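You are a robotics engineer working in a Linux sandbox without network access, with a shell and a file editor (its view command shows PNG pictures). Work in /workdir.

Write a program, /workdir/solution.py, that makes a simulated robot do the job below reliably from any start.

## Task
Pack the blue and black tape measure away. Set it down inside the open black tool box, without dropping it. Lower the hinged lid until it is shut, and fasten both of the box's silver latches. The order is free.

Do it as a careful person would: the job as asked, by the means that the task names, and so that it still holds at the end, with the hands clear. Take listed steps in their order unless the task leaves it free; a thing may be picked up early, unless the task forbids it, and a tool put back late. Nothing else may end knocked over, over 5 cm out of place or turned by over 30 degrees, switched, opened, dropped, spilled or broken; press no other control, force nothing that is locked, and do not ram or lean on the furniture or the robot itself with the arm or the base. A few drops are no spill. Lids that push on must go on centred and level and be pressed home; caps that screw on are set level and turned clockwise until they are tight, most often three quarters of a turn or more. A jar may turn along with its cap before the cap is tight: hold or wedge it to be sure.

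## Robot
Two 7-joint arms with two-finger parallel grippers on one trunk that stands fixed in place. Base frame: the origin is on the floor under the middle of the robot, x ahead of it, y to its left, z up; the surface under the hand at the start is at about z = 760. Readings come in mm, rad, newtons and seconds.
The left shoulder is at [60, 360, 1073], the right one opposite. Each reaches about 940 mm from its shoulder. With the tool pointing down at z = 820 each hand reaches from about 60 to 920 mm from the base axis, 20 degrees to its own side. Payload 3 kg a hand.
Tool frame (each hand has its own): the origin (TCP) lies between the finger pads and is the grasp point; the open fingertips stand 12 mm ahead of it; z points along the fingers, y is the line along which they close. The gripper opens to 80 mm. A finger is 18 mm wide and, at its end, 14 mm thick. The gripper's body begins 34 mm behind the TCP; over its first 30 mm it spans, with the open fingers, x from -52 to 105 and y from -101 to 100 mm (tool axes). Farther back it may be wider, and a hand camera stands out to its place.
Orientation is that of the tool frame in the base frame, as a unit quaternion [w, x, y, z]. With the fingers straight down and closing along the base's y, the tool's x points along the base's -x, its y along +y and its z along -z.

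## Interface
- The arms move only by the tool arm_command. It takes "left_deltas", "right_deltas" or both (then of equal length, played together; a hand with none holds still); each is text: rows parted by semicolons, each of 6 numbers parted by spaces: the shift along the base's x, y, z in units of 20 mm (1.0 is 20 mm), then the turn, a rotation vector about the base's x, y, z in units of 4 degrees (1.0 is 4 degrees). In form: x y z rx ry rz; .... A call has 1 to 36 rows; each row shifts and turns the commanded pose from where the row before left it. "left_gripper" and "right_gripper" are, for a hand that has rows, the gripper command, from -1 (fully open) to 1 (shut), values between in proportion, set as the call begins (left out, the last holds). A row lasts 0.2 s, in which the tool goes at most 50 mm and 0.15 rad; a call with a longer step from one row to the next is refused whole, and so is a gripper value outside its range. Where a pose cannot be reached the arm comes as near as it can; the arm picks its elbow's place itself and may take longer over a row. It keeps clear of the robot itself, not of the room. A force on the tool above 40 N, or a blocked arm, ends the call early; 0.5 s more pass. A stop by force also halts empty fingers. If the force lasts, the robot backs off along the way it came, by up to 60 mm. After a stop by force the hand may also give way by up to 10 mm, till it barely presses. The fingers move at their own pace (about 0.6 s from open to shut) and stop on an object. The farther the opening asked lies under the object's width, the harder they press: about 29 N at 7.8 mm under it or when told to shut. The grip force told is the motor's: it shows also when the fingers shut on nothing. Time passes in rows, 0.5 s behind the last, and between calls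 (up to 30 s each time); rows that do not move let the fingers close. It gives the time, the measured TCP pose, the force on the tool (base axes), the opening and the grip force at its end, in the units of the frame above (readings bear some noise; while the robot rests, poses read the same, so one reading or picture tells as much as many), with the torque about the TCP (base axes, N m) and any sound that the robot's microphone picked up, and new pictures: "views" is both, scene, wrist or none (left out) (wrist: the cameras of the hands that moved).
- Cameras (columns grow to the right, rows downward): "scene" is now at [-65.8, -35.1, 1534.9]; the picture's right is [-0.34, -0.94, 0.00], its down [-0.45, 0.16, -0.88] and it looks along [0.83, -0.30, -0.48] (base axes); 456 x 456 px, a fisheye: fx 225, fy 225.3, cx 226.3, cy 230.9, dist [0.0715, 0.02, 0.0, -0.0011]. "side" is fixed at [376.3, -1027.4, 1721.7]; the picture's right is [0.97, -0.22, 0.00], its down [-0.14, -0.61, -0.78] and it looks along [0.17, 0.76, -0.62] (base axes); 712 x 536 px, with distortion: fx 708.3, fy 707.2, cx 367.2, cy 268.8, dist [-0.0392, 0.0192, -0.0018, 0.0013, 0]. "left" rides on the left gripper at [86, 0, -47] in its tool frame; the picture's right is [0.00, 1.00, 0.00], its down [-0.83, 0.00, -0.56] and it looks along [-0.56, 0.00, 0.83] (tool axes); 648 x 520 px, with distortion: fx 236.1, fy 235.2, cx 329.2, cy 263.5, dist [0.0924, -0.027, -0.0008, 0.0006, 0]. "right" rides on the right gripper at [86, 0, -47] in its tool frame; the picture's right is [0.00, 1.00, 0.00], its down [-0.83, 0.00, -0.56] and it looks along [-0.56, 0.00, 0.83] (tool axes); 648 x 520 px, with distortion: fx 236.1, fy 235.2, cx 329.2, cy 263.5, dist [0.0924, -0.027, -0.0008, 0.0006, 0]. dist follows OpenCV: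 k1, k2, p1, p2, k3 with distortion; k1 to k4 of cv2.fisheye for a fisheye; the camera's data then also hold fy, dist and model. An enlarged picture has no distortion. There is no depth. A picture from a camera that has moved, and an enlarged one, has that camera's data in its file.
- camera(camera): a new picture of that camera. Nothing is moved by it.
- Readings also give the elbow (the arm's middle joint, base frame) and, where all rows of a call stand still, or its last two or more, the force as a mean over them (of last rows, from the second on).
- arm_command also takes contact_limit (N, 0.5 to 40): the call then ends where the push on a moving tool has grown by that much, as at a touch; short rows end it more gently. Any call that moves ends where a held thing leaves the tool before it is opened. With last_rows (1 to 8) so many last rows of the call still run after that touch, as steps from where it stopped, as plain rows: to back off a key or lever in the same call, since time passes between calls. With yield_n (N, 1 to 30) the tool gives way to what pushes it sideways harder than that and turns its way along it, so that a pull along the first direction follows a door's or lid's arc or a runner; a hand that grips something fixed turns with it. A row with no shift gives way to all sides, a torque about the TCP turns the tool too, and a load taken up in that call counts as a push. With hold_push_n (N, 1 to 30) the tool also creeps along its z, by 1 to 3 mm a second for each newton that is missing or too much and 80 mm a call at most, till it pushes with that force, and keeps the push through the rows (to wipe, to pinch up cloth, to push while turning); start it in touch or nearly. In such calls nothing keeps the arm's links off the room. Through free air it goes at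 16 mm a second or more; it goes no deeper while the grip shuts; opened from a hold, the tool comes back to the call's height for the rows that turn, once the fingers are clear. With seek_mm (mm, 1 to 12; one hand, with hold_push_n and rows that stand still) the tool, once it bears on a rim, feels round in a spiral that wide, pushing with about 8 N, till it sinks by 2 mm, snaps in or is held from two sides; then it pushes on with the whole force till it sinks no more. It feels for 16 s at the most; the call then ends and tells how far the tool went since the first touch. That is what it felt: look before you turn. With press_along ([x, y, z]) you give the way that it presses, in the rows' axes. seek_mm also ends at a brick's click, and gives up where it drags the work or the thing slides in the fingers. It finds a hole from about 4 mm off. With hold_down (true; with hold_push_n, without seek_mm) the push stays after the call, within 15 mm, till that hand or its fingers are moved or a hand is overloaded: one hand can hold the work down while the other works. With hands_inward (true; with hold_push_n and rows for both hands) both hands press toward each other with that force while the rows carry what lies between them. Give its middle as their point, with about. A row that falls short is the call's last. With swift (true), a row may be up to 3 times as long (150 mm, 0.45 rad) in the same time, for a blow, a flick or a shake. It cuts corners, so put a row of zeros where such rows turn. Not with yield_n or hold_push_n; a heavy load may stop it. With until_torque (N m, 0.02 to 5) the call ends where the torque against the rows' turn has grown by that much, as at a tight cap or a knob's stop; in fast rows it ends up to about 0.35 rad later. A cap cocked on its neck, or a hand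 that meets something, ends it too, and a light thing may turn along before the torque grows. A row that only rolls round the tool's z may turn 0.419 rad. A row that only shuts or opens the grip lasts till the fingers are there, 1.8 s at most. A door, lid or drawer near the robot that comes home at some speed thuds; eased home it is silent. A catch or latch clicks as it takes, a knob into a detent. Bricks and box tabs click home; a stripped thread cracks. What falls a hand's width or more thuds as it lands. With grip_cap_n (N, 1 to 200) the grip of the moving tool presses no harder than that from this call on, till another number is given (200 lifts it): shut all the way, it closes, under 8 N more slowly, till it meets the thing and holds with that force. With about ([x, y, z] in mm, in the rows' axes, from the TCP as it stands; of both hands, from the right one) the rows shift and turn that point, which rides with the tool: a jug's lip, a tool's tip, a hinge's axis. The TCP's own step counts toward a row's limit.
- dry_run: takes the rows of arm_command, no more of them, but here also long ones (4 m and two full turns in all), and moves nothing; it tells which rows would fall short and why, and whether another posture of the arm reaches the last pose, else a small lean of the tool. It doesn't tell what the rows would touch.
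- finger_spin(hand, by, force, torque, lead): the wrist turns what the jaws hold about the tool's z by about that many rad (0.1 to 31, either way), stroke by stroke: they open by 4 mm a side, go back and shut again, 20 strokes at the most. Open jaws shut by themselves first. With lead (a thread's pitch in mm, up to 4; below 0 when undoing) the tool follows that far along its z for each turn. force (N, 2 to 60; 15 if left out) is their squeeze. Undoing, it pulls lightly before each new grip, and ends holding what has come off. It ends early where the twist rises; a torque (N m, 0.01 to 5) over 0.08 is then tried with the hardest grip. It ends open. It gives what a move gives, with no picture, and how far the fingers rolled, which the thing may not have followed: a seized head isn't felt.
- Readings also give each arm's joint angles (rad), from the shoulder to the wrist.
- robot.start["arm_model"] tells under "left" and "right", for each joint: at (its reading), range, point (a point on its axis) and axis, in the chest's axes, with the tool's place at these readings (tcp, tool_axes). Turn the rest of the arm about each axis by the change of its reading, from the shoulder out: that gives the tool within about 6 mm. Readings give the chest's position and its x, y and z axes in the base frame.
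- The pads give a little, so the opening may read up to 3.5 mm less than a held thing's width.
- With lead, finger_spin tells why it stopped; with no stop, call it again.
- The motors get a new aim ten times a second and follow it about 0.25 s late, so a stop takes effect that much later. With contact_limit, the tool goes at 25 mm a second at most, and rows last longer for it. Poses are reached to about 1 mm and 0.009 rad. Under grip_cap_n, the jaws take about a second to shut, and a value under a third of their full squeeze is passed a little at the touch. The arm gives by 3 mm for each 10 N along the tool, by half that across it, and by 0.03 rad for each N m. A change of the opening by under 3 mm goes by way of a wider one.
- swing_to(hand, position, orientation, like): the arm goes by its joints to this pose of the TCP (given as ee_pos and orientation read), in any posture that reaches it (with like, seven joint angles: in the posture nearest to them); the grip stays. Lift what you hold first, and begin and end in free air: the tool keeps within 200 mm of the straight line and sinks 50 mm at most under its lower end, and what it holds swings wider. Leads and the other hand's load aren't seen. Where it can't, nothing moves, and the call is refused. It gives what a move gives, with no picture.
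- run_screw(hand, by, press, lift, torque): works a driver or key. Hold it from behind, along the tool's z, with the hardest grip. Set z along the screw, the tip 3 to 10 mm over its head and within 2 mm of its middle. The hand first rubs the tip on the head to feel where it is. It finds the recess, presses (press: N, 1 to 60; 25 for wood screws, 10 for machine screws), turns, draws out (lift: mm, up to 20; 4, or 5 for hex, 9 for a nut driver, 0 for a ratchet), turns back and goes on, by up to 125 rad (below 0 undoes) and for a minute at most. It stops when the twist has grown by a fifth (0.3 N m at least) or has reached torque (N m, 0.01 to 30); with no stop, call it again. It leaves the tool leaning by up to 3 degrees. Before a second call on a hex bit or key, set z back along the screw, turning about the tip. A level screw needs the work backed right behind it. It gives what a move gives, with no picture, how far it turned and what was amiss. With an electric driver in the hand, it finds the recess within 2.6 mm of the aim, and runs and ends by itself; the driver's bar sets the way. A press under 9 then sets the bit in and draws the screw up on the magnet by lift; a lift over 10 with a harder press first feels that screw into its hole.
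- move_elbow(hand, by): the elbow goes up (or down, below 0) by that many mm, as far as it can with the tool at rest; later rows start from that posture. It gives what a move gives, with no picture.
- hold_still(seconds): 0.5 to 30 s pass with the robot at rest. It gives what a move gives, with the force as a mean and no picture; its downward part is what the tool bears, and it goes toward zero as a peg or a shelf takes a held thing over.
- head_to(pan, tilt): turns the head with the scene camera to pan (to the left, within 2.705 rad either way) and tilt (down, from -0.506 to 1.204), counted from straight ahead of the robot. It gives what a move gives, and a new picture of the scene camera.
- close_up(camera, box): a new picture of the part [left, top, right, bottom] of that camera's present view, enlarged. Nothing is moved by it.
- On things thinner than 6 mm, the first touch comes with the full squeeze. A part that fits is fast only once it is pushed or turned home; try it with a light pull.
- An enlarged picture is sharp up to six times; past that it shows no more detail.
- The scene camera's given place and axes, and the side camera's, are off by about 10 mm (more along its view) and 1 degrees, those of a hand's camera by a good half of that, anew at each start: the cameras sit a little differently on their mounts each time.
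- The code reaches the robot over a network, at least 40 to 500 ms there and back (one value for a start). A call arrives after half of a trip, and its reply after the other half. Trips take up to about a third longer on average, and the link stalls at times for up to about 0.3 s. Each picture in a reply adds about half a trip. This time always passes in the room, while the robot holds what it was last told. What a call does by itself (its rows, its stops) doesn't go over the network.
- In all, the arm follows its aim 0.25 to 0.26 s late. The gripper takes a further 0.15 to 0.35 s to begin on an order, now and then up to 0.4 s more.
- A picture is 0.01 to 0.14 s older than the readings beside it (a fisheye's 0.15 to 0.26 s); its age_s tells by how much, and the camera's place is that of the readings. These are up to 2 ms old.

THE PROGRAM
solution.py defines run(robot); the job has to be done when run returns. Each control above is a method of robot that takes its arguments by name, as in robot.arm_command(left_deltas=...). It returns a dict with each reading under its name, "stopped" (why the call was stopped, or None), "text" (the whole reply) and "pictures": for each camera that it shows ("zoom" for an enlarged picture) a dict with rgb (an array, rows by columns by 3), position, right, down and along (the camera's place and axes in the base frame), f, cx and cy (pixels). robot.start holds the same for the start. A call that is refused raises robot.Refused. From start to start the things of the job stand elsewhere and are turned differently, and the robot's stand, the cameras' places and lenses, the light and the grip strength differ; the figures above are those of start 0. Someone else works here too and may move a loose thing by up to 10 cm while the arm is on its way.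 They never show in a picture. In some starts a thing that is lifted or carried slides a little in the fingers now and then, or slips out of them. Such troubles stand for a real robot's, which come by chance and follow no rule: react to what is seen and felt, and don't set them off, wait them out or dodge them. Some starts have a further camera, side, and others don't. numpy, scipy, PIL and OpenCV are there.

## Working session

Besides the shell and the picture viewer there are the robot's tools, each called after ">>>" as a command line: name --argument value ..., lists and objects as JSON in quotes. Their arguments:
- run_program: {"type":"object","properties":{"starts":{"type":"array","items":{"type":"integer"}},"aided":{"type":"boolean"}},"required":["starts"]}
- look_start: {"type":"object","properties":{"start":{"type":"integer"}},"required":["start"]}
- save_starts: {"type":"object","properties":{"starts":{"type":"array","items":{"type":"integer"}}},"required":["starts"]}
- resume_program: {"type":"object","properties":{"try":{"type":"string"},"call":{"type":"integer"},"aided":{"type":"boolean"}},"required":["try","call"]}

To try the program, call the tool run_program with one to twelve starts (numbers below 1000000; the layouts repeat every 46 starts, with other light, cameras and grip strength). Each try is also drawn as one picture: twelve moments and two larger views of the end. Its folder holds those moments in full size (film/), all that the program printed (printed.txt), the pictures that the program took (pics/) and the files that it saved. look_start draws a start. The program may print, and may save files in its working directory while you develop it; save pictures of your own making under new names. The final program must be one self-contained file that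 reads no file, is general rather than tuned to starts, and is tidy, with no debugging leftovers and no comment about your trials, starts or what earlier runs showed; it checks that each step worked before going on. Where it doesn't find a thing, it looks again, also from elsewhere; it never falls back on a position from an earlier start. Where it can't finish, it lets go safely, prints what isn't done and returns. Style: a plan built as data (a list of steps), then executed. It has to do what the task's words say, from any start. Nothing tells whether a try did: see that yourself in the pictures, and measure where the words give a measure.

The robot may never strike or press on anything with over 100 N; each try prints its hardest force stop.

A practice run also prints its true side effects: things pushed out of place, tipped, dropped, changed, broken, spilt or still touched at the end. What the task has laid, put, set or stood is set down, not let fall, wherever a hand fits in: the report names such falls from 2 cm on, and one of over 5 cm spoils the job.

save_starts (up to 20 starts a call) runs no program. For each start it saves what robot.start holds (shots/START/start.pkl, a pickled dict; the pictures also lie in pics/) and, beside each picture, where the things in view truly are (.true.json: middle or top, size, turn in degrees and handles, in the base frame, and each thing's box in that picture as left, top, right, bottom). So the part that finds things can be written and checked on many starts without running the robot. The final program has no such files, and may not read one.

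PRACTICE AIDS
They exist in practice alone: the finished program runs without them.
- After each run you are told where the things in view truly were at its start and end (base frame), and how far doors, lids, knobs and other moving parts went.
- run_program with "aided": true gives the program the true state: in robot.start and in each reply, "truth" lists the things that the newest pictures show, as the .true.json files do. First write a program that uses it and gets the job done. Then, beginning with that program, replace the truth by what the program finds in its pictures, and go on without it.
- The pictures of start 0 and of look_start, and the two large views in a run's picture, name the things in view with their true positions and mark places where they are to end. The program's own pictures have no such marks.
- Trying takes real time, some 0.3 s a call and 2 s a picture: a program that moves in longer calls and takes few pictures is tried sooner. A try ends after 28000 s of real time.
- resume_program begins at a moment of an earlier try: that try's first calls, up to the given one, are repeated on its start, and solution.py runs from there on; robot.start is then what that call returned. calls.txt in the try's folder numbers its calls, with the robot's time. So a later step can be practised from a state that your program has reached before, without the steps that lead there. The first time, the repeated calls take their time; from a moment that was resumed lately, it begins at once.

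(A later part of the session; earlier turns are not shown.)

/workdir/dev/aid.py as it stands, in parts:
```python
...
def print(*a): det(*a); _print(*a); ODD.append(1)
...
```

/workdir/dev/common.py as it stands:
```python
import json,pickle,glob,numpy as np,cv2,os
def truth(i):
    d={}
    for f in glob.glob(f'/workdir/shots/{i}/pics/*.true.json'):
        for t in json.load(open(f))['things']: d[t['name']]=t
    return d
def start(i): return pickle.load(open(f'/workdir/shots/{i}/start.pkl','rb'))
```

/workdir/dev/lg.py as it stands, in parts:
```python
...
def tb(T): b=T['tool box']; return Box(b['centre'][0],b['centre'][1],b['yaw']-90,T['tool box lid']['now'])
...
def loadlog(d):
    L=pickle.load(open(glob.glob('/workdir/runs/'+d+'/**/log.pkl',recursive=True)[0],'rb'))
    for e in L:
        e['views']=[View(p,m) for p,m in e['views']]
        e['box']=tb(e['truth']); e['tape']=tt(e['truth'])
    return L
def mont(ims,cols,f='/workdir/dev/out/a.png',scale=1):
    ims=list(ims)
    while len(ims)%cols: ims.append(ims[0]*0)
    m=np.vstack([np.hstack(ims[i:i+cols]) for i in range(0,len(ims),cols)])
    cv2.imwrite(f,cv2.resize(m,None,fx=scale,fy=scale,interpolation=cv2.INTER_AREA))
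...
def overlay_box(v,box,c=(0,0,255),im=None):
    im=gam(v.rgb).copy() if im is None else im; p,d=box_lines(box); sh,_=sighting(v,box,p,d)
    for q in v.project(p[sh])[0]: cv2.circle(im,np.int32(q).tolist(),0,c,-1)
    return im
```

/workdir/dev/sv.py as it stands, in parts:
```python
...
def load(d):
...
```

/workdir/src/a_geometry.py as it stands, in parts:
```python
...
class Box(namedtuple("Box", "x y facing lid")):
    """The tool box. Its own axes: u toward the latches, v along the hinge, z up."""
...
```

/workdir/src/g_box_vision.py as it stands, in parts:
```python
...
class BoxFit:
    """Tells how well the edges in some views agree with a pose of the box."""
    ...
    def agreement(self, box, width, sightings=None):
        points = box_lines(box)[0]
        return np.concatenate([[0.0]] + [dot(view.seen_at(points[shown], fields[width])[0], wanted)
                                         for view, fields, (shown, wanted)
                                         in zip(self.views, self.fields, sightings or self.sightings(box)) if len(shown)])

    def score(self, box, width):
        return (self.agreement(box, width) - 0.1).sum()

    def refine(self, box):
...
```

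```bash
cd /workdir && cat src/d_robot.py src/e_camera.py src/h_tape_vision.py
```

```text
# ---------------------------------------------------------------- moving the arms

class Arms:
    """The robot's controls, with the latest readings and each hand's commanded pose."""

    def __init__(self, robot):
        self.robot = robot
        self.reading = robot.start
        self.aim = {hand: self.pose(hand) for hand in HANDS}
        self.clicks = 0

    def ask(self, control, **arguments):
        try:
            return getattr(self.robot, control)(**arguments)
        except self.robot.Refused as refusal:
            raise Refusal(f"{control} was refused: {refusal}") from None

    def call(self, control, **arguments):
        """Gives a command and keeps its readings. Tells whether it ran to its end."""
        self.reading = self.ask(control, **arguments)
        self.clicks += str(self.reading.get("heard")).count("click")
        return not self.reading["stopped"]

    def pose(self, hand):
        w, x, y, z = self.reading[hand + "_orientation"]
        return np.array(self.reading[hand + "_ee_pos"]), Rotation.from_quat([x, y, z, w]).as_matrix()

    def joints(self, hand):
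        return np.array(self.reading[hand + "_joint angles"])

    def postures(self):
        return {hand: self.joints(hand) for hand in HANDS}

    def opening(self, hand):
        return self.reading[hand + "_opening"]

    def move(self, hand, poses, step=25.0, angle=5.0, **options):
        """Moves the tool straight through the poses. Tells whether it went all the way."""
        path = [self.aim[hand]]
        for pose in poses:
            path += zip(*between(*path[-1], pose[0], pose[1], step, angle))
        rows = [np.r_[(b[0] - a[0]) / 20, Rotation.from_matrix(b[1] @ a[1].T).as_rotvec(degrees=True) / 4]
                for a, b in zip(path, path[1:])]
        for first in range(0, len(rows), 36):
            text = ";".join(" ".join(f"{x:.4f}" for x in row) for row in rows[first:first + 36])
            if not self.call("arm_command", **{hand + "_deltas": text}, **options):
                self.aim[hand] = self.pose(hand)
                return False
        arrived = length(self.pose(hand)[0] - path[-1][0]) < 12
        self.aim[hand] = path[-1] if arrived else self.pose(hand)
        return arrived

    def shift(self, hand, offset, **options):
        p, R = self.aim[hand]
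        return self.move(hand, [(p + offset, R)], **options)

    def grip(self, hand, opening):
        """Opens or shuts the fingers and gives the opening that they reach."""
        self.move(hand, [self.aim[hand]], **{hand + "_gripper": 1 - opening / 40})
        return self.opening(hand)

    def swing(self, hand, goal):
        """Takes the arm to a posture in short joint moves."""
        start = self.joints(hand)
        for q in np.linspace(start, goal, int(np.abs(goal - start).max() / 0.7) + 2)[1:]:
            (p,), (R,) = tool_pose(hand, q[None])
            x, y, z, w = Rotation.from_matrix(R).as_quat().tolist()
            if not self.call("swing_to", hand=hand, position=p.tolist(), orientation=[w, x, y, z], like=q.tolist()):
                self.aim[hand] = self.pose(hand)
                raise Failed(f"the {hand} arm was stopped on its way: {self.reading['stopped']}")
            self.aim[hand] = p, R

    def travel(self, hand, goal, room):
        """Takes the arm to a posture through free air."""
        for seed in range(6):
            corners = route(hand, self.joints(hand), goal, room, self.opening(hand), seed)
            if corners:
                with suppress(Refusal):
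                    for corner in corners:
                        self.swing(hand, corner)
                    return
        raise Failed(f"the {hand} arm finds no free way")


# ---------------------------------------------------------------- pictures

CAMERA_PLACE = np.array([86.0, 0.0, -47.0])
CAMERA_AXES = turn(Y, -34.2) @ turn(Z, 90)


def viewing_pose(eye, target, roll):
    """The tool pose that puts its camera at `eye`, looking at `target`."""
    R = axes(target - eye, heading(roll)) @ CAMERA_AXES.T
    return eye - R @ CAMERA_PLACE, R


def sample(image, pixels):
    """The image's values at pixels (..., 2)."""
    flat = pixels.reshape(-1, 2).astype(np.float32)
    grid = np.resize(flat, (len(flat) // 4096 + 1, min(len(flat), 4096), 2))
    values = cv2.remap(image, grid, None, cv2.INTER_LINEAR, borderMode=cv2.BORDER_REPLICATE)
    return values.reshape(-1, *image.shape[2:])[:len(flat)].reshape(pixels.shape[:-1] + image.shape[2:])


class View:
    """A hand camera's picture. `mount` is that camera's error: shift (mm) and turn (degrees)."""

    def __init__(self, picture, mount=np.zeros(6)):
        self.rgb = picture["rgb"]
        self.lens = np.array([[picture["f"], 0, picture["cx"]], [0, picture.get("fy", picture["f"]), picture["cy"]]])
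        self.distortion = np.asarray(picture.get("dist", np.zeros(5)), float)
        self.told_eye = np.asarray(picture["position"], float)
        self.told_axes = np.array([picture["right"], picture["down"], picture["along"]], float).T
        self.correct(mount)
        self.grey = cv2.cvtColor(self.rgb, cv2.COLOR_RGB2GRAY)

    def correct(self, mount):
        self.eye = self.told_eye + self.told_axes @ mount[:3]
        self.axes = self.told_axes @ Rotation.from_rotvec(mount[3:], degrees=True).as_matrix()

    def project(self, points):
        """Pixels of points, and whether they lie in the picture."""
        c = (points - self.eye) @ self.axes
        depth = np.maximum(c[..., 2], 1)
        x, y = c[..., 0] / depth, c[..., 1] / depth
        r2 = np.minimum(x * x + y * y, 3.5)
        k1, k2, p1, p2, k3 = self.distortion
        gain = 1 + r2 * (k1 + r2 * (k2 + r2 * k3))
        u = (x * gain + 2 * p1 * x * y + p2 * (r2 + 2 * x * x)) * self.lens[0, 0] + self.lens[0, 2]
        v = (y * gain + 2 * p2 * x * y + p1 * (r2 + 2 * y * y)) * self.lens[1, 1] + self.lens[1, 2]
        rows, columns = self.grey.shape
        inside = (c[..., 2] > 20) & (r2 < 2.6) & (u > 4) & (u < columns - 5) & (v > 4) & (v < rows - 5)
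        return np.stack([u, v], -1), inside & ~self.behind_fingers(x, y)

    @staticmethod
    def behind_fingers(x, y):
        """Whether the open hand may hide the directions (x, y, 1)."""
        x = np.abs(x)
        return (y > 0.95) | ((y > 0.25) & (x > np.maximum(0.24, 0.9 * y - 0.42)) & (x < 0.3 + 1.25 * y))

    def seen_at(self, points, image=None):
        """What the picture shows at these points, and whether it shows them."""
        pixels, inside = self.project(points)
        return sample(self.grey if image is None else image, pixels), inside


def level_grid(low, high, z, pitch):
    """Points (rows along x, columns along y) on a level plane."""
    x, y = np.meshgrid(np.arange(low[0], high[0], pitch), np.arange(low[1], high[1], pitch), indexing="ij")
    return np.stack([x, y, np.full(x.shape, float(z))], -1)


def find_mount(views):
    """The camera's mount error that makes details on the bench agree between its pictures."""
    sift = cv2.SIFT_create(3000, contrastThreshold=0.006, enable_precise_upscale=True)
    grid = level_grid((450, -1000), (1300, 1000), TABLE + 20, 2.0)
    details = []
    for view in views:
        plan, inside = view.seen_at(grid)
        keys = {key.pt: key for key in sift.detect(plan, cv2.erode(np.uint8(inside), np.ones((15, 15))))}
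        for key in keys.values():
            key.angle = 0
        keys, marks = sift.compute(plan, list(keys.values()))
        if len(keys) > 10:
            points = grid[0, 0] + 2.0 * np.array([(key.pt[1], key.pt[0], 0) for key in keys])
            details.append((view, unit(points - view.eye) @ view.axes, marks))
    pairs = []
    for (first, a, marks_a), (second, b, marks_b) in combinations(details, 2):
        found = cv2.BFMatcher().knnMatch(marks_a, marks_b, k=2)
        both = np.array([(m.queryIdx, m.trainIdx) for m, n in found if m.distance < 0.8 * n.distance], int)
        if len(both) and length(first.eye - second.eye) > 80:
            pairs.append((first, a[both[:, 0]], second, b[both[:, 1]]))

    def misses(mount):
        for view in views:
            view.correct(mount)
        result = [[]]
        for first, a, second, b in pairs:
            a, b, base = a @ first.axes.T, b @ second.axes.T, second.eye - first.eye
            result.append(np.cross(a, b) @ base / np.hypot(length(np.cross(a, base)), length(np.cross(b, base))))
        return np.concatenate(result) * views[0].lens[0, 0]

    mount, limits = np.zeros(6), np.array([25, 25, 25, 3, 3, 3])
    plausible = np.abs(misses(mount)) < 20
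    for scale in (3.0, 1.0, 0.35):
        mount = least_squares(lambda m: np.r_[misses(m)[plausible], m / limits], mount, bounds=(-limits, limits),
                              loss="cauchy", f_scale=scale).x
    if (np.abs(misses(mount)) < 0.6).sum() < 80:
        raise Failed("the pictures of the bench agree too little")
    return mount


# ---------------------------------------------------------------- finding the tape measure

CASE_RADIUS, CASE_HALF, DISC_RADIUS, DISC_HALF = 32.0, 14.6, 24.5, 18.4
DISC_CENTRE, BUTTON = np.array([-1.5, 0.0, 1.0]), np.array([23.0, 0.0, 27.0])


def blue_patches():
    """Places, normals and areas of the tape measure's blue parts: a ring on each face and a button."""
    patches = []
    for side, angle in product((1, -1), range(0, 360, 10)):
        out = np.array([cos(angle), 0, sin(angle)])
        patches += [(DISC_CENTRE + r * out + side * DISC_HALF * Y, side * Y, r * 0.52) for r in (17.5, 20.5, 23.5)]
        patches.append((DISC_CENTRE + DISC_RADIUS * out + side * (DISC_HALF - 1.2) * Y, out, 11.0))
    outward = unit(BUTTON)
    for tilt, angle in product((20, 50, 80), range(0, 360, 30)):
        normal = turn(outward, angle) @ turn(Y, tilt) @ outward
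        patches.append((BUTTON + 7 * normal - 4 * outward * cos(tilt), normal, 11.0 * sin(tilt)))
    return [np.array(column) for column in zip(*patches)]


PATCHES = blue_patches()


def bench_grid(room, z, pitch):
    return level_grid((room.edge, -700), (room.edge + 330, 620), z, pitch)


def blueness(view, room):
    """From 0 for grey and all other colours to 1 for a full blue; the bench gives the white balance."""
    logs = np.log(cv2.GaussianBlur(np.float32(view.rgb), (0, 0), 0.7) + 8)
    bench, inside = view.seen_at(bench_grid(room, TABLE, 10.0), logs)
    bench = bench[inside] if inside.sum() > 50 else logs.reshape(-1, 3)
    logs -= np.median(bench - bench[:, 1:2], axis=0)
    return np.clip((logs[..., 2] - logs[..., :2].max(-1) - 0.03) / 0.35, 0, 1)


class TapeFit:
    """Tells how well the blue in some views agrees with a pose of the tape measure near a place."""

    def __init__(self, blues, box, place):
        self.views = []
        for view, blue in blues:
            if view.project(place)[1] and not hidden(box, place + 20 * Z, view.eye):
                scale = view.lens[0, 0] / dot(place - view.eye, view.axes[:, 2])
                blue = cv2.morphologyEx(blue, cv2.MORPH_TOPHAT, np.ones((int(24 * scale) | 1,) * 2))  # no broad patches
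                around = cv2.boxFilter(blue, -1, (int(100 * scale),) * 2, normalize=False) / np.float32(scale)
                self.views.append((view, scale, around, {width: cv2.GaussianBlur(blue, (0, 0), width * scale) for width in (4, 1)}))

    def score(self, tape, width):
        """The overlap of the expected blue with the blue that is seen, from 0 to 1."""
        places, normals, areas = PATCHES
        R = turn(Z, tape.yaw) @ turn(X, 90 * tape.flat)
        points = tape.centre + places @ R.T
        overlap, total = 0, 1e-6
        for view, scale, around, blues in self.views:
            sight = unit((view.eye - tape.centre) @ R - places)
            share = (np.sign(places[:, 1]) * CASE_HALF - places[:, 1]) / (sight[:, 1] + 1e-9)
            at_case = places + sight * share[:, None] - DISC_CENTRE
            covered = np.where(np.abs(places[:, 1]) > CASE_HALF, (share > 0) & (length(at_case[:, ::2]) < CASE_RADIUS),
                               dot(sight, unit(BUTTON)) < -0.25)
            blue, inside = view.seen_at(points, blues[width])
            depth = ((points - view.eye) @ view.axes[:, 2]).clip(20)
            pixels = areas * dot(normals, sight).clip(0) * view.lens[0, 0] ** 2 * length(points - view.eye) / depth ** 3
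            weights = pixels / scale * (inside & ~covered)
            overlap += weights @ blue
            total += weights.sum() + max(view.seen_at(tape.centre, around)[0], weights @ blue)
        return 2 * overlap / total

    def refine(self, tape, width):
        simplex = np.array(tape[:3]) + np.vstack([np.zeros(3), np.diag([2, 2, 4])]) * width
        best = minimize(lambda pose: -self.score(Tape(*pose, *tape[3:]), width), tape[:3], method="Nelder-Mead",
                        options={"initial_simplex": simplex, "xatol": 0.3 * width, "fatol": 1}).x
        return Tape(*best, *tape[3:])


def blue_spots(blues, room):
    """Places over the bench where the views agree on a small blue thing."""
    grid = bench_grid(room, TABLE + 38, 4.0)
    votes, voters = 0, 1
    for view, blue in blues:
        plan, inside = view.seen_at(grid, blue)
        inside &= ~hidden(room.box, grid, view.eye)
        plan *= inside
        spots = cv2.GaussianBlur(plan, (0, 0), 4.5) - cv2.GaussianBlur(plan, (0, 0), 12)
        votes, voters = votes + spots.clip(-1, 0.08), voters + inside
    votes = cv2.GaussianBlur(votes / np.sqrt(voters), (0, 0), 2)
    peaks = np.argwhere((votes == maximum_filter(votes, 17)) & (votes > 0.005))
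    return [grid[tuple(peak)] for peak in sorted(peaks, key=lambda peak: -votes[tuple(peak)])[:5]]


def find_tape(views, room, guess=None):
    """The tape measure's pose, looked for near a guess or on the whole bench; None if it is not to be seen."""
    blues = [(view, blueness(view, room)) for view in views]
    places = blue_spots(blues, room)
    if guess:
        places = [guess.centre] + [place for place in places if length(place - guess.centre) < 150]
    best, best_score = None, 0.3
    for place in places:
        fit = TapeFit(blues, room.box, place)
        tape = Tape(place[0], place[1], 0, 0, TABLE)
        tape = tape._replace(floor=Box.FLOOR if room.box.holds(tape) else TABLE)
        tapes = [tape._replace(yaw=yaw, flat=flat) for flat in (0, 1, -1) for yaw in range(0, 360, 90 if flat else 30)]
        tapes = sorted((fit.refine(tape, 4) for tape in tapes), key=lambda tape: -fit.score(tape, 4))
        for tape in (fit.refine(tape, 1) for tape in tapes[:4] + [guess] * bool(guess)):
            if fit.score(tape, 1) > best_score:
                best, best_score = tape, fit.score(tape, 1)
        if best_score > 0.4:
            break
    return best
```

```bash
cd /workdir && cat src/f_strokes.py; cat dev/aid.py dev/mk.py dev/lg.py dev/rep.py dev/ed.py
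```

```text
# ---------------------------------------------------------------- strokes with the tape measure

# `endwise`: the fingers close along the tape measure's length; `pitch`: the hand's lean in degrees.
Grasp = namedtuple("Grasp", "endwise pitch side")
GRASPS = [Grasp(*values) for values in product((False, True), (0, 15, 30, 45), (1, -1))]


def own_end(box, hand):
    """The sign of v at the end of the box that is on this hand's side."""
    return -np.sign(box.v[1]) * MIRROR[hand][1]


def held_width(tape, grasp):
    return 66.0 if tape.flat or grasp.endwise else 32.0


def grasp_pose(tape, grasp):
    yaw = tape.yaw + 90 * grasp.endwise
    along = heading(yaw) * sin(grasp.pitch) - Z * cos(grasp.pitch)
    back = 8 if held_width(tape, grasp) < 40 else 4
    return tape.centre - back * along, rolled(axes(along, heading(yaw + 90)), grasp.side)


def pick_options(room, hand, grasp):
    """Strokes: in sight of the tape measure, near it, at it, lifted."""
    tape, bare = room.tape, room._replace(tape=None)
    width = held_width(tape, grasp)
    for flip in (0, 180):
        p, R = grasp_pose(tape._replace(yaw=tape.yaw + flip), grasp)
        stroke = [Point(p - 75 * R[:, 2] + 15 * Z, R, 80, room), Point(p - 45 * R[:, 2], R, 80, bare),
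                  Point(p, R, 80, bare), Point(p + 160 * Z, R, width, bare)]
        yield hand, stroke, (width - 32) / 2 + grasp.pitch / 10, grasp


def set_down_options(room, hand, grasp):
    """Strokes: above the box, just over its floor, on its floor."""
    box, bare = room.box, room._replace(tape=None)
    width = held_width(room.tape, grasp)
    release = min(width + 24, 80)
    across = np.arange(-50, 51, 10.0)[:, None] * box.u
    for yaw, flip, v in product((-45, -30, -15, 0, 15, 30, 45), (0, 180), (85, 65, 30, -40)):
        x, y, _ = box.point((0, v * own_end(box, hand), 0))
        tape = Tape(x, y, box.facing + yaw + flip - 90 * grasp.endwise, room.tape.flat, box.FLOOR)
        p, R = grasp_pose(tape, grasp)
        gaps = np.minimum(clearance(box, hand_balls(hand, p + across, R, release)), 18)
        if gaps.max() > HAND_GAP:
            shift = across[(gaps + across[:, 0] * -0.01).argmax()]
            p = p + shift
            stroke = [Point(p + 155 * Z, R, width, bare), Point(p + 25 * Z, R, width, bare), Point(p, R, release, bare)]
            yield hand, stroke, 0, tape._replace(x=x + shift[0], y=y + shift[1])


def set_back_options(room, hand, grasp):
    """The same strokes to a free place on the bench, at or near where the tape measure stood."""
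    bare, width = room._replace(tape=None), held_width(room.tape, grasp)
    for dx, dy, flip in product((0, -60), (0, -80, 80), (0, 180)):
        tape = Tape(room.tape.x + dx, room.tape.y + dy, room.tape.yaw + flip, room.tape.flat, TABLE)
        if room.box.distance(tape.centre) > 55 and tape.x > room.edge + 45:
            p, R = grasp_pose(tape, grasp)
            stroke = [Point(p + 160 * Z, R, width, bare), Point(p + 25 * Z, R, width, bare), Point(p, R, 80, bare)]
            yield hand, stroke, np.hypot(dx, dy) / 4, tape


def plan_packing(room, near=None):
    """A stroke that picks the tape measure up and one that sets it down in the box."""
    best = None
    picks = [choose(pick_options(room, hand, grasp), near) for hand in HANDS for grasp in GRASPS]
    for pick in sorted(filter(None, picks), key=lambda pick: -pick.score):
        if best and pick.score + 150 < best[0].score + best[1].score:
            break
        put = choose(set_down_options(room, pick.hand, pick.note))
        if put and (best is None or pick.score + put.score > best[0].score + best[1].score):
            best = pick, put
    return best


# ---------------------------------------------------------------- strokes at the lid

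LAST_GAP = 26.0  # between the lid and the rim, at the lower finger, when the lid has been carried down


def fork_pose(box, e, end, yaw, side, dip, back=0):
    """The open hand astride the lid's side.

    The upper finger tips the lid over; from then on the lid's wall rests on the middle of the lower pad,
    behind which it would catch.
    """
    _, v, n = box.lid_frame
    tilt = np.interp(box.lid, (10, 45, 64, 80), (22, 8, 6, -dip))
    overlap = max(13, 21 - 80 * sin(tilt))
    below = np.interp(box.lid, (10, 45), (5, 12))
    level = turn(n, yaw) @ v * -end
    R = rolled(axes(level * cos(tilt) - n * sin(tilt), n), side)
    lower_tip = box.lid_point((e, end * (200 - overlap), -below))
    return lower_tip + 40 * (n * cos(tilt) + level * sin(tilt)) - (12 + back) * R[:, 2], R


def fork_options(room):
    """Strokes that take the lid's side between the open fingers and carry it nearly shut."""
    box = room.box
    for hand, e, first, side, dip in product(HANDS, (180, 140), (-50, -35, -20, 0, 20, 35, 50), (1, -1), (0, 12)):
        end = own_end(box, hand)
        entry = Point(*fork_pose(box, e, end, first, side, dip, 55 + dip), 80, room)
        if not rate(hand, [entry]):
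            continue
        rooms = [room.with_box(lid=lid) for lid in np.linspace(box.lid, np.degrees(LAST_GAP / e), int(box.lid / 7) + 2)]
        for last in (-20, 0, 20):
            stroke = [Point(*fork_pose(now.box, e, end, yaw, side, dip), None, now)
                      for now, yaw in zip(rooms, np.linspace(first, last, len(rooms)))]
            out = stroke[-1]._replace(p=stroke[-1].p + 45 * end * box.v - 15 * Z)
            yield hand, [entry, *stroke, out], 0.3 * abs(last) + 0.1 * abs(first) + 0.5 * dip + (180 - e) / 8, end


def plan_lowering(room, near=None):
    fork = choose(fork_options(room), near)
    return fork and [fork]


# ---------------------------------------------------------------- strokes at the latches

# The way (u, z) of the shut fingers' tip: under the latch, up with it, over its catch and back.
LATCH_WAY = [(215, 900), (190, 830), (150, 830), (150, 880), (140, 894), (113, 896), (165, 900), (190, 960)]
FINGERTIP = np.array([(x, y, 12.0) for x in (-9, 9) for y in (-6, 6)])


def latch_options(room, end):
    box = room.box
    for hand, pitch, yaw, side in product(HANDS, (30, 42, 55), (-40, -20, 0, 20, 40), (1, -1)):
        R = rolled(axes(-heading(box.facing + yaw) * cos(pitch) - Z * sin(pitch), heading(box.facing + yaw + 90)), side)
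        corners = FINGERTIP @ R.T
        tip = corners[(corners @ box.u).argmin()]
        tip = tip - box.v * dot(tip - corners.mean(0), box.v) / 2
        stroke = [Point(box.point((u, end * box.LATCH_V, z)) - tip, R, None, room) for u, z in LATCH_WAY]
        yield hand, stroke, abs(yaw) / 3, end


def plan_latching(room, ends, near=None):
    """A stroke for each of these latches."""
    plan = []
    for end in ends:
        plan.append(choose(latch_options(room, end), near))
        if not plan[-1]:
            return None
    return plan


# ---------------------------------------------------------------- strokes that slide the box

HANDLE = "handle"
WALL_SPOTS = [(50, 196), (50, -196), (100, 0), (100, 160), (100, -160)]
GOOD_SCORE = 130


def stands_well(room):
    """Whether the box stands firmly on the bench and clear of the things on it."""
    box = room.box
    corners = box.point([(u, v, TABLE) for u in (-90, 90) for v in (-186, 186)])
    return (box.weight[0] > room.edge + 25 and box.x > room.edge + 50 and corners[:, 0].max() < room.edge + 290
            and corners[:, 1].min() > -470 and corners[:, 1].max() < 600
            and (room.tape is None or box.distance(room.tape.centre) > 45))


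def hold(box, spot):
    """Where to pinch the box, and how the fingers point and close there: at its handle or a wall."""
    e, _, n = box.lid_frame
    if spot == HANDLE:
        return box.lid_point((106, 0, 74)), -n, e
    return box.point((*spot, 868)), -Z, box.v if abs(spot[1]) > 180 else box.u


def slide_options(room, spot, boxes):
    """Strokes that take hold of the box, slide it through the given poses and come away."""
    for hand, lean, side in product(HANDS, (-45, -25, 0, 25, 45), (1, -1)):
        stroke = []
        for box in boxes:
            p, along, across = hold(box, spot)
            stroke.append(Point(p, rolled(axes(turn(across, lean) @ along, across), side), None, room._replace(box=box)))
        first, last = (point._replace(p=point.p - 65 * point.R[:, 2], opening=70) for point in (stroke[0], stroke[-1]))
        yield hand, [first, *stroke, last], abs(lean) / 3, (spot, boxes[-1])


def towed(box, spot, shift):
    """The poses that the open box takes as it trails behind a spot that is moved by `shift`."""
    boxes = [box]
    for _ in range(4):
        held = hold(box, spot)[0] + shift / 4
        arm = (held - shift / 8 - box.weight) * (1, 1, 0)
        swing = np.cross(arm, shift / 4)[2] / (dot(arm, arm) + box.SPREAD ** 2)
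        box = box._replace(facing=box.facing + np.degrees(swing))
        dx, dy, _ = held - hold(box, spot)[0]
        box = box._replace(x=box.x + dx, y=box.y + dy)
        boxes.append(box)
    return boxes


def best_slide(room, slides, planner, near):
    """Of the slides (spot, boxes), the first after which `planner` finds a good plan, else the best."""
    best, best_score, tried = None, -np.inf, [room.box]
    for spot, boxes in slides:
        if min(box.apart(boxes[-1]) for box in tried) < 35:
            continue
        if not all(stands_well(room._replace(box=box)) for box in boxes[2:]):
            continue
        slide = choose(slide_options(room, spot, boxes), near)
        if not slide:
            continue
        tried.append(boxes[-1])
        plan = planner(room._replace(box=boxes[-1]))
        score = min(choice.score for choice in plan) if plan else -np.inf
        if score > best_score:
            best, best_score = slide, score
        if best_score > GOOD_SCORE - len(tried):
            break
    return best


def plan_towing(room, planner, near=None):
    """A short tow of the open box that makes room for what `planner` plans."""
    shifts = sorted((np.array([x, y, 0.0]) for x in range(-150, 151, 30) for y in range(-120, 121, 40)), key=length)
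    spots = [spot for spot in WALL_SPOTS if choose(slide_options(room, spot, [room.box]))]
    return best_slide(room, ((spot, towed(room.box, spot, shift)) for shift in shifts for spot in spots), planner, near)


def swivelled(box, x, goal):
    """The poses of the shut box as it is drawn to the depth x, turned about its handle and slid to a goal.

    The fingers twist on the handle; the slide at the end lets the box catch up with them.
    """
    angle = wrap(goal.facing - box.facing)
    y = box.y if length(goal.centre - (x, box.y, 0)) > 35 or abs(angle) < 10 else goal.y + np.copysign(35, box.y - goal.y)
    turns = np.linspace(0, angle, int(abs(angle) / 15) + 2)
    return [box] + [box._replace(x=x, y=y, facing=box.facing + turned) for turned in turns] + [goal]


def plan_swivelling(room, planner, near=None):
    """A slide of the shut box by its handle that makes room for what `planner` plans."""
    box = room.box
    moves = product((0, 30, -30, 60, -60, 90, -90, 120, -120, 150, -150), (0, -60, 60), (room.edge + 70, box.x + 50))
    goals = [Box(x, box.y + dy, box.facing + angle, 0)
             for angle, dy, x in sorted(moves, key=lambda move: abs(move[0]) + abs(move[1]) / 2)]
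    slides = ((HANDLE, swivelled(box, goal.x, goal)) for goal in goals if cos(goal.facing) < 0.3)
    return best_slide(room, slides, planner, near)


def plan_return(room, home, near=None):
    """A slide of the shut box by its handle to where it stood, or as near as the arms reach."""
    for short, x in product((0, 15), (room.box.x, room.edge + 70)):
        boxes = swivelled(room.box, x, home._replace(x=home.x - short, lid=0))
        if all(stands_well(room._replace(box=box)) for box in boxes[2:-2]):
            slide = choose(slide_options(room, HANDLE, boxes), near)
            if slide:
                return slide
    return None



# ======== DEV: logging (and truth for comparison where the run is aided)
import pickle,time as _t,inspect as _I
np.set_printoptions(precision=1,suppress=True,linewidth=170)
T={}; LOG=[]; JOB=[]; DET=[]; _print=print
def det(*a): DET.append(' '.join(map(str,a)))
ODD=[]
def print(*a): det(*a); _print(*a); ODD.append(1)
def _note(r):
    for x in r.get('truth') or []: T[x['name']]=x
def tbox(): b=T['tool box']; return Box(b['centre'][0],b['centre'][1],b['yaw']-90,T['tool box lid']['now'])
def ttape():
    b=T['tape measure']; return Tape(b['centre'][0],b['centre'][1],b['yaw'],int(b['tilt']>45),b['foot_top_z'][0])
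def tstate():
    if 'tool box' not in T: return ''
    b=tbox(); t=T.get('tape measure',{})
    return f"box {b.x:.0f},{b.y:.0f},{b.facing:.0f} lid {b.lid} L{T['left tool box latch']['now']} R{T['right tool box latch']['now']} tape {t.get('centre')} {t.get('yaw')}/{t.get('tilt')}"
_ask=Arms.ask; NC=[0]
def ask(self,c,**k):
    NC[0]+=1
    try: r=_ask(self,c,**k)
    except Refusal as e: det('   REFUSED',str(e)[:200]); raise
    _note(r)
    if c=='arm_command' or r.get('stopped') or r.get('heard'):
        h='left' if 'left_deltas' in k or k.get('hand')=='left' else 'right'
        det(f"   #{NC[0]} {r['time_s']:.0f} {c[:3]} {h[0]} {np.array(r[h+'_ee_pos'])} F{np.array(r[h+'_wrist_force'])} op {r[h+'_opening']} cl={k.get('contact_limit','')} {(r['stopped'] or '')[:120]} {r.get('heard') or ''}")
        if r.get('heard') and 'click' not in str(r['heard']): print('HEARD',r['time_s'],r['heard'])
    return r
Arms.ask=ask
_vinit=View.__init__
def vinit(self,picture,mount=np.zeros(6)): _vinit(self,picture,mount); self.picture=picture; self.mount=mount
View.__init__=vinit
_corr=View.correct
def corr(self,m): _corr(self,m); self.mount=m
View.correct=corr
def _log(kind,views,res,*a):
    LOG.append(dict(kind=kind,who=_I.stack()[2].function,res=res and tuple(res),views=[(v.picture,v.mount) for v in views],args=[tuple(x) if isinstance(x,(Box,Tape)) else (x.edge,tuple(x.box),x.tape and tuple(x.tape)) if isinstance(x,Room) else x for x in a],truth=dict(T)))
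_fm,_fb,_ft,_fe,_ls=find_mount,find_box,find_tape,find_edge,latch_stands_off
def find_mount(v): m=_fm(v); det(' mount',m); return m
def find_edge(v,b): m=_fe(v,b); det(' edge',m); return m
def latch_stands_off(v,b,e): m=_ls(v,b,e); det(' latch off',e,m); return m
def find_box(views,guess=None):
    b=_fb(views,guess); _log('box',views,b,guess); e=''
    if b and 'tool box' in T:
        t=tbox(); e=np.array([b.x-t.x,b.y-t.y,wrap(b.facing-t.facing),b.lid-t.lid])
        if b.apart(t)>8: print('BOXERR',LOG[-1]['who'],len(LOG)-1,e)
    if not b: print('NOBOX',LOG[-1]['who'],len(LOG)-1)
    det(' see box',len(LOG)-1,LOG[-1]['who'],b and np.array(b),'err',e,tstate()); return b
def find_tape(views,room,guess=None):
    b=_ft(views,room,guess); _log('tape',views,b,room,guess); e=''
    if b and 'tape measure' in T:
        t=ttape(); e=np.array([b.x-t.x,b.y-t.y,wrap(b.yaw-t.yaw),abs(b.flat)-t.flat])
        if np.abs(e[:2 if t.flat else 3]).max()>5: print('TAPEERR',LOG[-1]['who'],len(LOG)-1,e)
    if not b: print('NOTAPE',LOG[-1]['who'],len(LOG)-1)
    det(' see tape',len(LOG)-1,b and np.array(b),'err',e,tstate()); return b
SEQ=[]
for _n in ('pick_up_tape','pack_tape','lower_lid','fasten_latches','put_box_back','survey','slide_box','inspect','begin','set_tape_back','clear_hands'):
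    def _w(f,n):
        def g(self,*a,**k):
            if n!='begin': SEQ.append(n[:4])
            det('*',n,f'#{NC[0]}',self.arms.reading['time_s'],*[(c.hand,round(c.score),c.dbg,str(np.array(c.note[1]) if n=='slide_box' else '')+str(c.note[0] if isinstance(c.note,tuple) and isinstance(c.note[1],Box) else np.array(c.note))) for c in a if isinstance(c,Choice)]); return f(self,*a,**k)
        return g
    setattr(Job,_n,_w(getattr(Job,_n),_n))
PLAN=[s._replace(act=getattr(Job,s.act.__name__)) for s in PLAN]
_run=run
def run(robot):
    _note(robot.start); t=_t.process_time()
    try: _run(robot)
    finally:
        print('cpu',round(_t.process_time()-t),' '.join(SEQ)); len(ODD)>1 and pickle.dump(LOG,open('log.pkl','wb')); open('detail.txt','w').write('\n'.join(DET)+'\n')
import sys,glob
s=''.join(open(f).read().rstrip('\n')+'\n\n\n' for f in sorted(glob.glob('/workdir/src/[a-y]_*.py'))).rstrip('\n')+'\n'
if sys.argv[1:]!=['final']: s+=open('/workdir/dev/aid.py').read()
open('/workdir/solution.py','w').write(s)
exec(open('/workdir/dev/sv.py').read())
def tb(T): b=T['tool box']; return Box(b['centre'][0],b['centre'][1],b['yaw']-90,T['tool box lid']['now'])
def tt(T):
    b=T['tape measure']; return Tape(b['centre'][0],b['centre'][1],b['yaw'],b['tilt']>45,b['foot_top_z'][0])
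def loadlog(d):
    L=pickle.load(open(glob.glob('/workdir/runs/'+d+'/**/log.pkl',recursive=True)[0],'rb'))
    for e in L:
        e['views']=[View(p,m) for p,m in e['views']]
        e['box']=tb(e['truth']); e['tape']=tt(e['truth'])
    return L
def mont(ims,cols,f='/workdir/dev/out/a.png',scale=1):
    ims=list(ims)
    while len(ims)%cols: ims.append(ims[0]*0)
    m=np.vstack([np.hstack(ims[i:i+cols]) for i in range(0,len(ims),cols)])
    cv2.imwrite(f,cv2.resize(m,None,fx=scale,fy=scale,interpolation=cv2.INTER_AREA))
def overlay_tape(v,room,tapes):
    im=gam(v.rgb).copy()
    for t,c in zip(tapes,((0,0,255),(0,255,0))):
        if t:
            R=turn(Z,t.yaw)@turn(X,90*t.flat)
            for q in v.project(t.centre+PATCHES[0][::2]@R.T)[0]: cv2.circle(im,np.int32(q).tolist(),0,c,-1)
    return im
def overlay_box(v,box,c=(0,0,255),im=None):
    im=gam(v.rgb).copy() if im is None else im; p,d=box_lines(box); sh,_=sighting(v,box,p,d)
    for q in v.project(p[sh])[0]: cv2.circle(im,np.int32(q).tolist(),0,c,-1)
    return im
import sys,glob,re,numpy as np
for d in sorted(sum((glob.glob('/workdir/runs/'+a+'*') for a in sys.argv[1:]),[])):
    try: L=open(d+'/detail.txt').read().split('\n')
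    except: continue
    E={}
    for l in L:
        m=re.search(r'see (box|tape) \d+ (\w*).*err \[([^\]]*)\]',l)
        if m: E.setdefault(m[2] or 'tape',[]).append(np.abs(np.array(m[3].split(),float)))
    print(d.split('/')[-1],' '.join(f"{k[:4]} {np.max(v,0).round(1).tolist()}".replace(', ',',') for k,v in E.items()),'refused',sum('REFUSED' in l for l in L))
    for l in L:
        if 'stopped' in l and 'as much as was asked' not in l or l.startswith(('Could','Not')): print('    ',l[:220])
def edit(f,*pairs):
    f='/workdir/'+f; s=open(f).read()
    for a,b in pairs:
        if isinstance(a,tuple): i=s.index(a[0]); j=s.index(a[1],i) if a[1] else len(s); s=s[:i]+b+s[j:]
        else: assert a in s,(f,a); s=s.replace(a,b)
    open(f,'w').write(s)
```

```bash
cd /workdir && cat dev/sv.py | head -40; cat > dev/w1.py <<'EOF'
exec(open('/workdir/dev/lg.py').read())
ims=[]
for d,idx in (('029_start101',[11]),('029_start103',[15,17])):
    L=loadlog(d)
    for i in idx:
        e=L[i]; print(d,i,e['who'],np.array(e['res']),np.array(e['box']),np.array(e['args'][0]))
        fit=BoxFit(e['views'])
        for b in (Box(*e['res']),e['box'],fit.refine(e['box']),fit.refine(Box(*e['args'][0]))): print(np.array(b),fit.score(b,1.0),fit.score(b,4.0),fit.agreement(b,1.0).mean())
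        for v in e['views']:
            im=overlay_box(v,Box(*e['res'])); im=overlay_box(v,e['box'],(0,255,0),im); ims.append(im)
mont(ims,2)
EOF
python3 dev/w1.py
```

```text
exec(open('/workdir/dev/ld.py').read())
import pickle,os
def load(d):
    s=pickle.load(open(glob.glob(d+'/**/survey.pkl',recursive=True)[0],'rb')); t={x['name']:x for x in s['truth']}
    b=t['tool box']; tp=t['tape measure']
    s['box']=Box(b['centre'][0],b['centre'][1],b['yaw']-90,105); s['tape']=Tape(*tp['centre'][:2],tp['yaw'],False,TABLE)
    s['views']={h:[View(p) for p in s['pics'][h]] for h in HANDS}
    f=d+'/mount.pkl'
    if not os.path.exists(f): pickle.dump({h:find_mount(s['views'][h]) for h in HANDS},open(f,'wb'))
    s['mount']=pickle.load(open(f,'rb'))
    for h in HANDS:
        for v in s['views'][h]: v.correct(s['mount'][h][0])
    s['all']=s['views']['left']+s['views']['right']
    return s
def gam(im,g=.6): return (255*(im[...,::-1]/255.)**g).astype(np.uint8)
029_start101 11 inspect [711.51  24.28 179.78   0.  ] [ 754.   25. -172.   -0.] [752.47  26.54 187.82   0.  ]
[711.51  24.28 179.78   0.  ] 456.3588242423584 1449.704951131131 0.4333519534275811
[ 754.   25. -172.   -0.] 341.02665932271907 1324.2698666992785 0.3541182260228905
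[ 755.59   28.09 -172.39    0.33] 433.4643799162712 1310.9748311936357 0.4239644095039396
[756.69  28.22 187.91  -0.1 ] 431.0616307597146 1314.660421680336 0.4221686328547942
029_start103 15 inspect [725.31  -2.08 179.88   0.  ] [ 702.    1. -180.   -0.] [699.23   0.16 179.97   0.  ]
[725.31  -2.08 179.88   0.  ] 355.9868979286452 1069.5036779364227 0.3703013651698141
[ 702.    1. -180.   -0.] 305.2720117958705 1286.9852199880515 0.32952782841794775
[ 705.81    3.85 -180.28   -0.98] 380.90935337465334 1289.4901353061516 0.38747875726388925
[705.87   4.09 179.72  -0.99] 380.9523545068111 1288.443008083988 0.38751121094853663
029_start103 17 inspect [656.58   3.82 179.77   0.  ] [ 702.    1. -180.   -0.] [700.42   0.97 179.83   0.  ]
[656.58   3.82 179.77   0.  ] 405.69278524645716 1333.3032639021255 0.40207951246943946
[ 702.    1. -180.   -0.] 282.36498462897697 1263.5118265458432 0.3123044997210353
[ 706.37    3.84 -180.18   -1.25] 373.51807490433487 1256.378449798105 0.3823265872292781
[706.45   3.76 179.8   -1.31] 374.5678825563733 1260.834917707416 0.3826927415519798
```

View /workdir/dev/out/a.png

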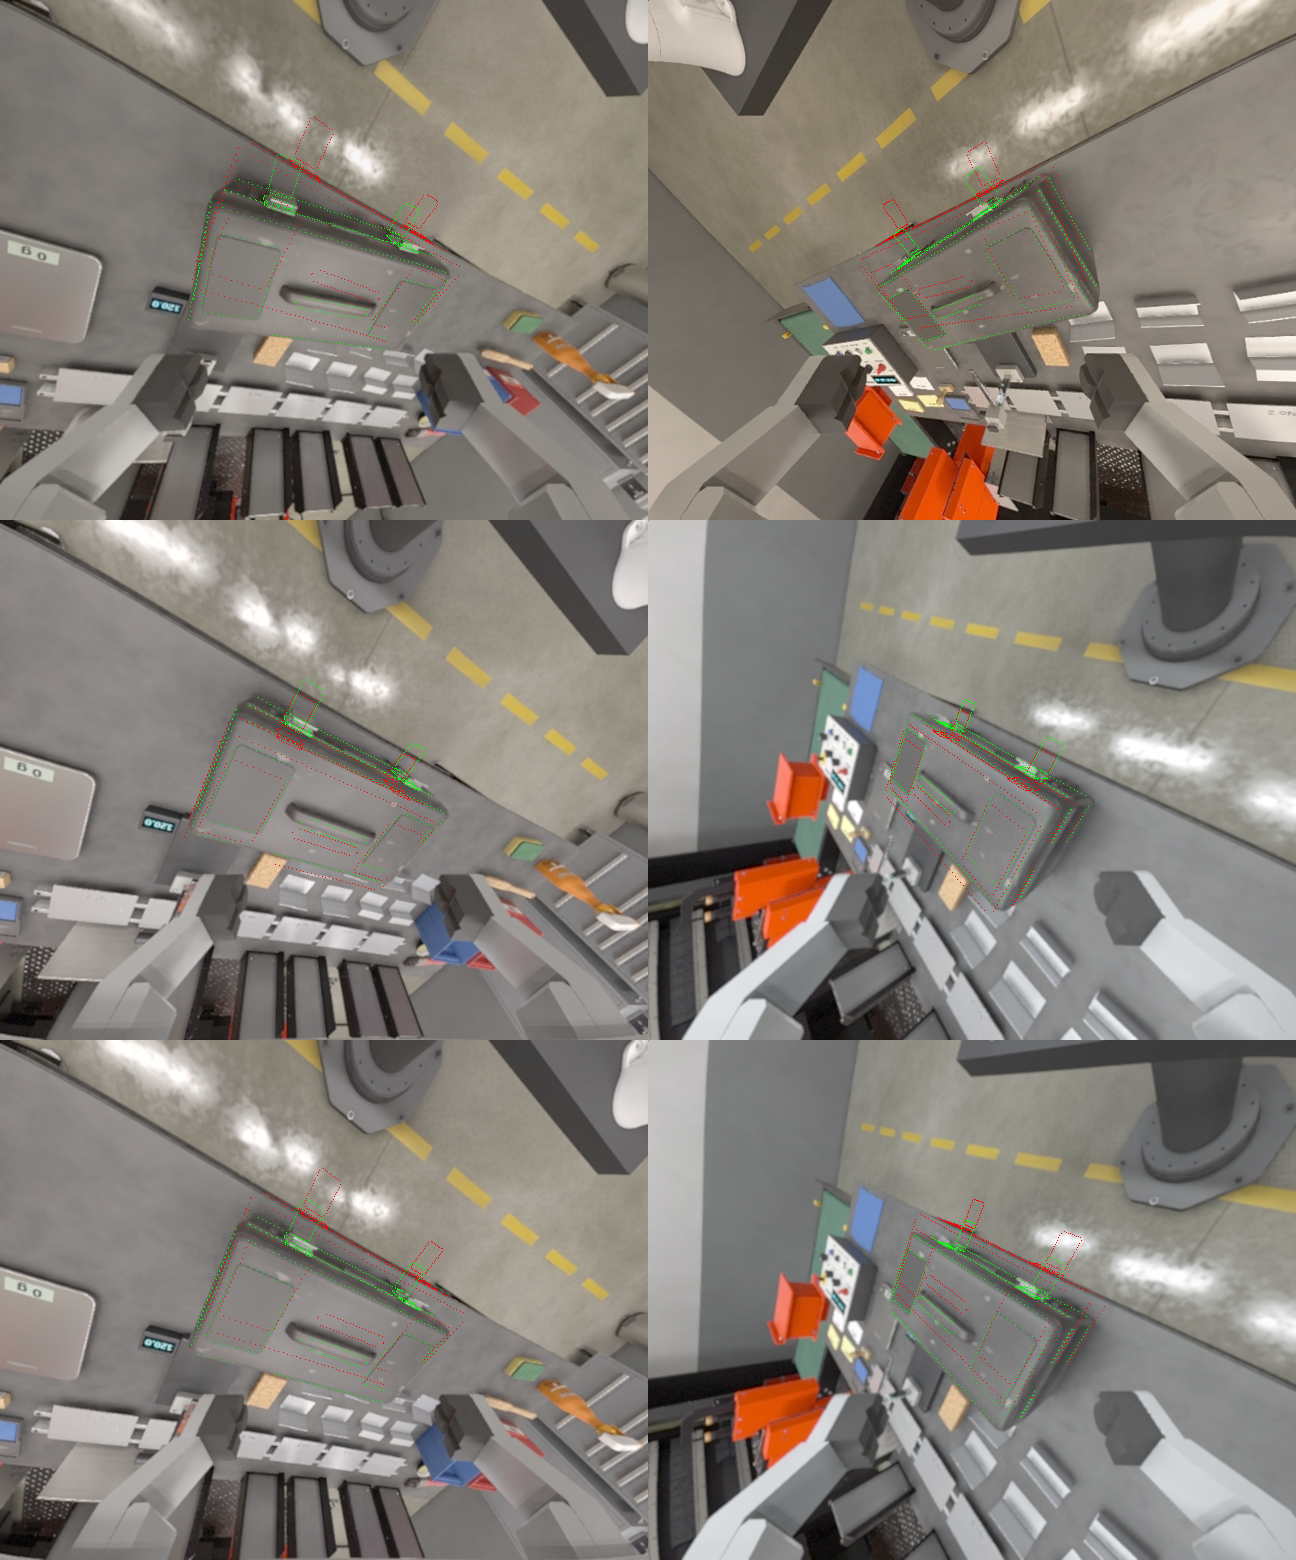

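```bash
cd /workdir && ls -la runs/*/log.pkl runs/*/*/log.pkl 2>/dev/null | awk '{print $5,$9}'; cat > dev/w2.py <<'EOF'
exec(open('/workdir/dev/lg.py').read())
D=[]
for f in sorted(glob.glob('/workdir/runs/02[3689]_*/**/log.pkl',recursive=True)):
    d=f.split('/')[3]
    try: L=loadlog(d)
    except Exception as x: print(d,x); continue
    for i,e in enumerate(L):
        if e['kind']=='box' and e['args'][0]:
            T=e['truth']
            D.append(dict(d=d,i=i,who=e['who'],views=[(v.picture,v.mount) for v in e['views']] ,box=tuple(e['box']),guess=e['args'][0],lat=(T['left tool box latch']['now'],T['right tool box latch']['now'])))
            print(d,i,e['who'],len(e['views']),np.array(e['box']),D[-1]['lat'],np.array(e['res'])-np.array(e['box']) if e['res'] else None)
for k in range(0,len(D),12): pickle.dump(D[k:k+12],open(f'/workdir/dev/out/D{k//12:02d}.pkl','wb'))
EOF
python3 dev/w2.py | awk '{print}' | cut -c1-130 | grep -v "105\. *\]" | head -90
```

```text
38469574 runs/023_start0/log.pkl
29351127 runs/026_start93/log.pkl
32389523 runs/026_start94/log.pkl
32391659 runs/028_start92/log.pkl
32399049 runs/028_start93/log.pkl
40493674 runs/028_start95/log.pkl
28341339 runs/029_start101/log.pkl
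56691584 runs/029_start103/log.pkl
34424138 runs/029_start109/log.pkl
24293732 runs/029_start97/log.pklTraceback (most recent call last):
  File "/workdir/dev/w2.py", line 10, in <module>
    D.append(dict(d=d,i=i,who=e['who'],views=[(v.picture,v.mount) for v in e['views']] ,box=tuple(e['box']),guess=e['args'][0],lat=(T['left tool box latch']['now'],T['right tool box latch']['now'])))
                                               ^^^^^^^^^
AttributeError: 'View' object has no attribute 'picture'
```

```bash
cd /workdir && cat dev/ld.py; cat > dev/w2.py <<'EOF'
exec(open('/workdir/dev/lg.py').read())
D=[]
for f in sorted(glob.glob('/workdir/runs/02[3689]_*/**/log.pkl',recursive=True)):
    d=f.split('/')[3]
    L=pickle.load(open(f,'rb'))
    for i,e in enumerate(L):
        if e['kind']=='box' and e['args'][0]:
            T=e['truth']; b=tb(T)
            D.append(dict(d=d,i=i,who=e['who'],views=e['views'],box=tuple(b),guess=e['args'][0],lat=(T['left tool box latch']['now'],T['right tool box latch']['now'])))
            if b.lid<50: print(d,i,e['who'][:4],len(e['views']),np.array(b).round(),D[-1]['lat'],(np.array(e['res'])-np.array(b)).round(1) if e['res'] else None)
for k in range(0,len(D),12): pickle.dump(D[k:k+12],open(f'/workdir/dev/out/D{k//12:02d}.pkl','wb'))
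print(len(D))
EOF
python3 dev/w2.py | cut -c1-130 | head -90
```

```text
import glob,sys,time
sys.path.insert(0,'/workdir/dev')
for f in sorted(glob.glob('/workdir/src/[a-y]_*.py')): exec(compile(open(f).read(),f,'exec'))
from common import truth,start
np.set_printoptions(precision=2,suppress=True,linewidth=170)
def true_room(i,edge=None):
    t=truth(i); b=t['tool box']; tp=t['tape measure']
    box=Box(b['centre'][0],b['centre'][1],b['yaw']-90,105)
    return Room(min((520,570,620),key=lambda e:abs(e-EDGES[i]+8)) if edge is None else edge,box,Tape(tp['centre'][0],tp['centre'][1],tp['yaw'],False,TABLE))
EDGES={0: 557, 1: 541, 2: 661, 3: 571, 4: 581, 5: 629, 6: 593, 7: 517, 8: 587, 9: 629, 10: 579, 11: 579, 12: 589, 13: 573, 14: 581, 15: 601, 16: 577, 17: 655, 18: 589, 19: 579, 20: 527, 21: 599, 22: 619, 23: 573, 24: 633, 25: 621, 26: 573, 27: 569, 28: 581, 29: 587, 30: 599, 31: 577, 32: 591, 33: 581, 34: 577, 35: 577, 36: 587, 37: 643, 38: 619, 39: 617, 40: 581, 41: 581, 42: 645, 43: 617, 44: 579, 45: 581}
YSHIFT={0: 8, 1: 10, 2: -34, 3: 18, 4: 44, 5: -4, 6: -18, 7: 0, 8: 22, 9: 12, 10: 12, 11: -42, 12: 38, 13: 4, 14: 28, 15: 34, 16: -64, 17: -14, 18: -64, 19: -4, 20: 30, 21: -26, 22: 26, 23: 56, 24: 34, 25: 34, 26: -70, 27: 48, 28: 58, 29: -44, 30: -42, 31: 60, 32: 52, 33: -2, 34: 8, 35: 80, 36: 24, 37: 50, 38: -26, 39: 10, 40: 0, 41: 2, 42: -68, 43: -48, 44: -38, 45: 62}Traceback (most recent call last):
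  File "/workdir/dev/w2.py", line 10, in <module>
    if b.lid<50: print(d,i,e['who'][:4],len(e['views']),np.array(b).round(),D[-1]['lat'],(np.array(e['res'])-np.array(b)).round(1) if e['res'] else None)
                                                                                                                                      ~^^^^^^^
KeyError: 'res'
```

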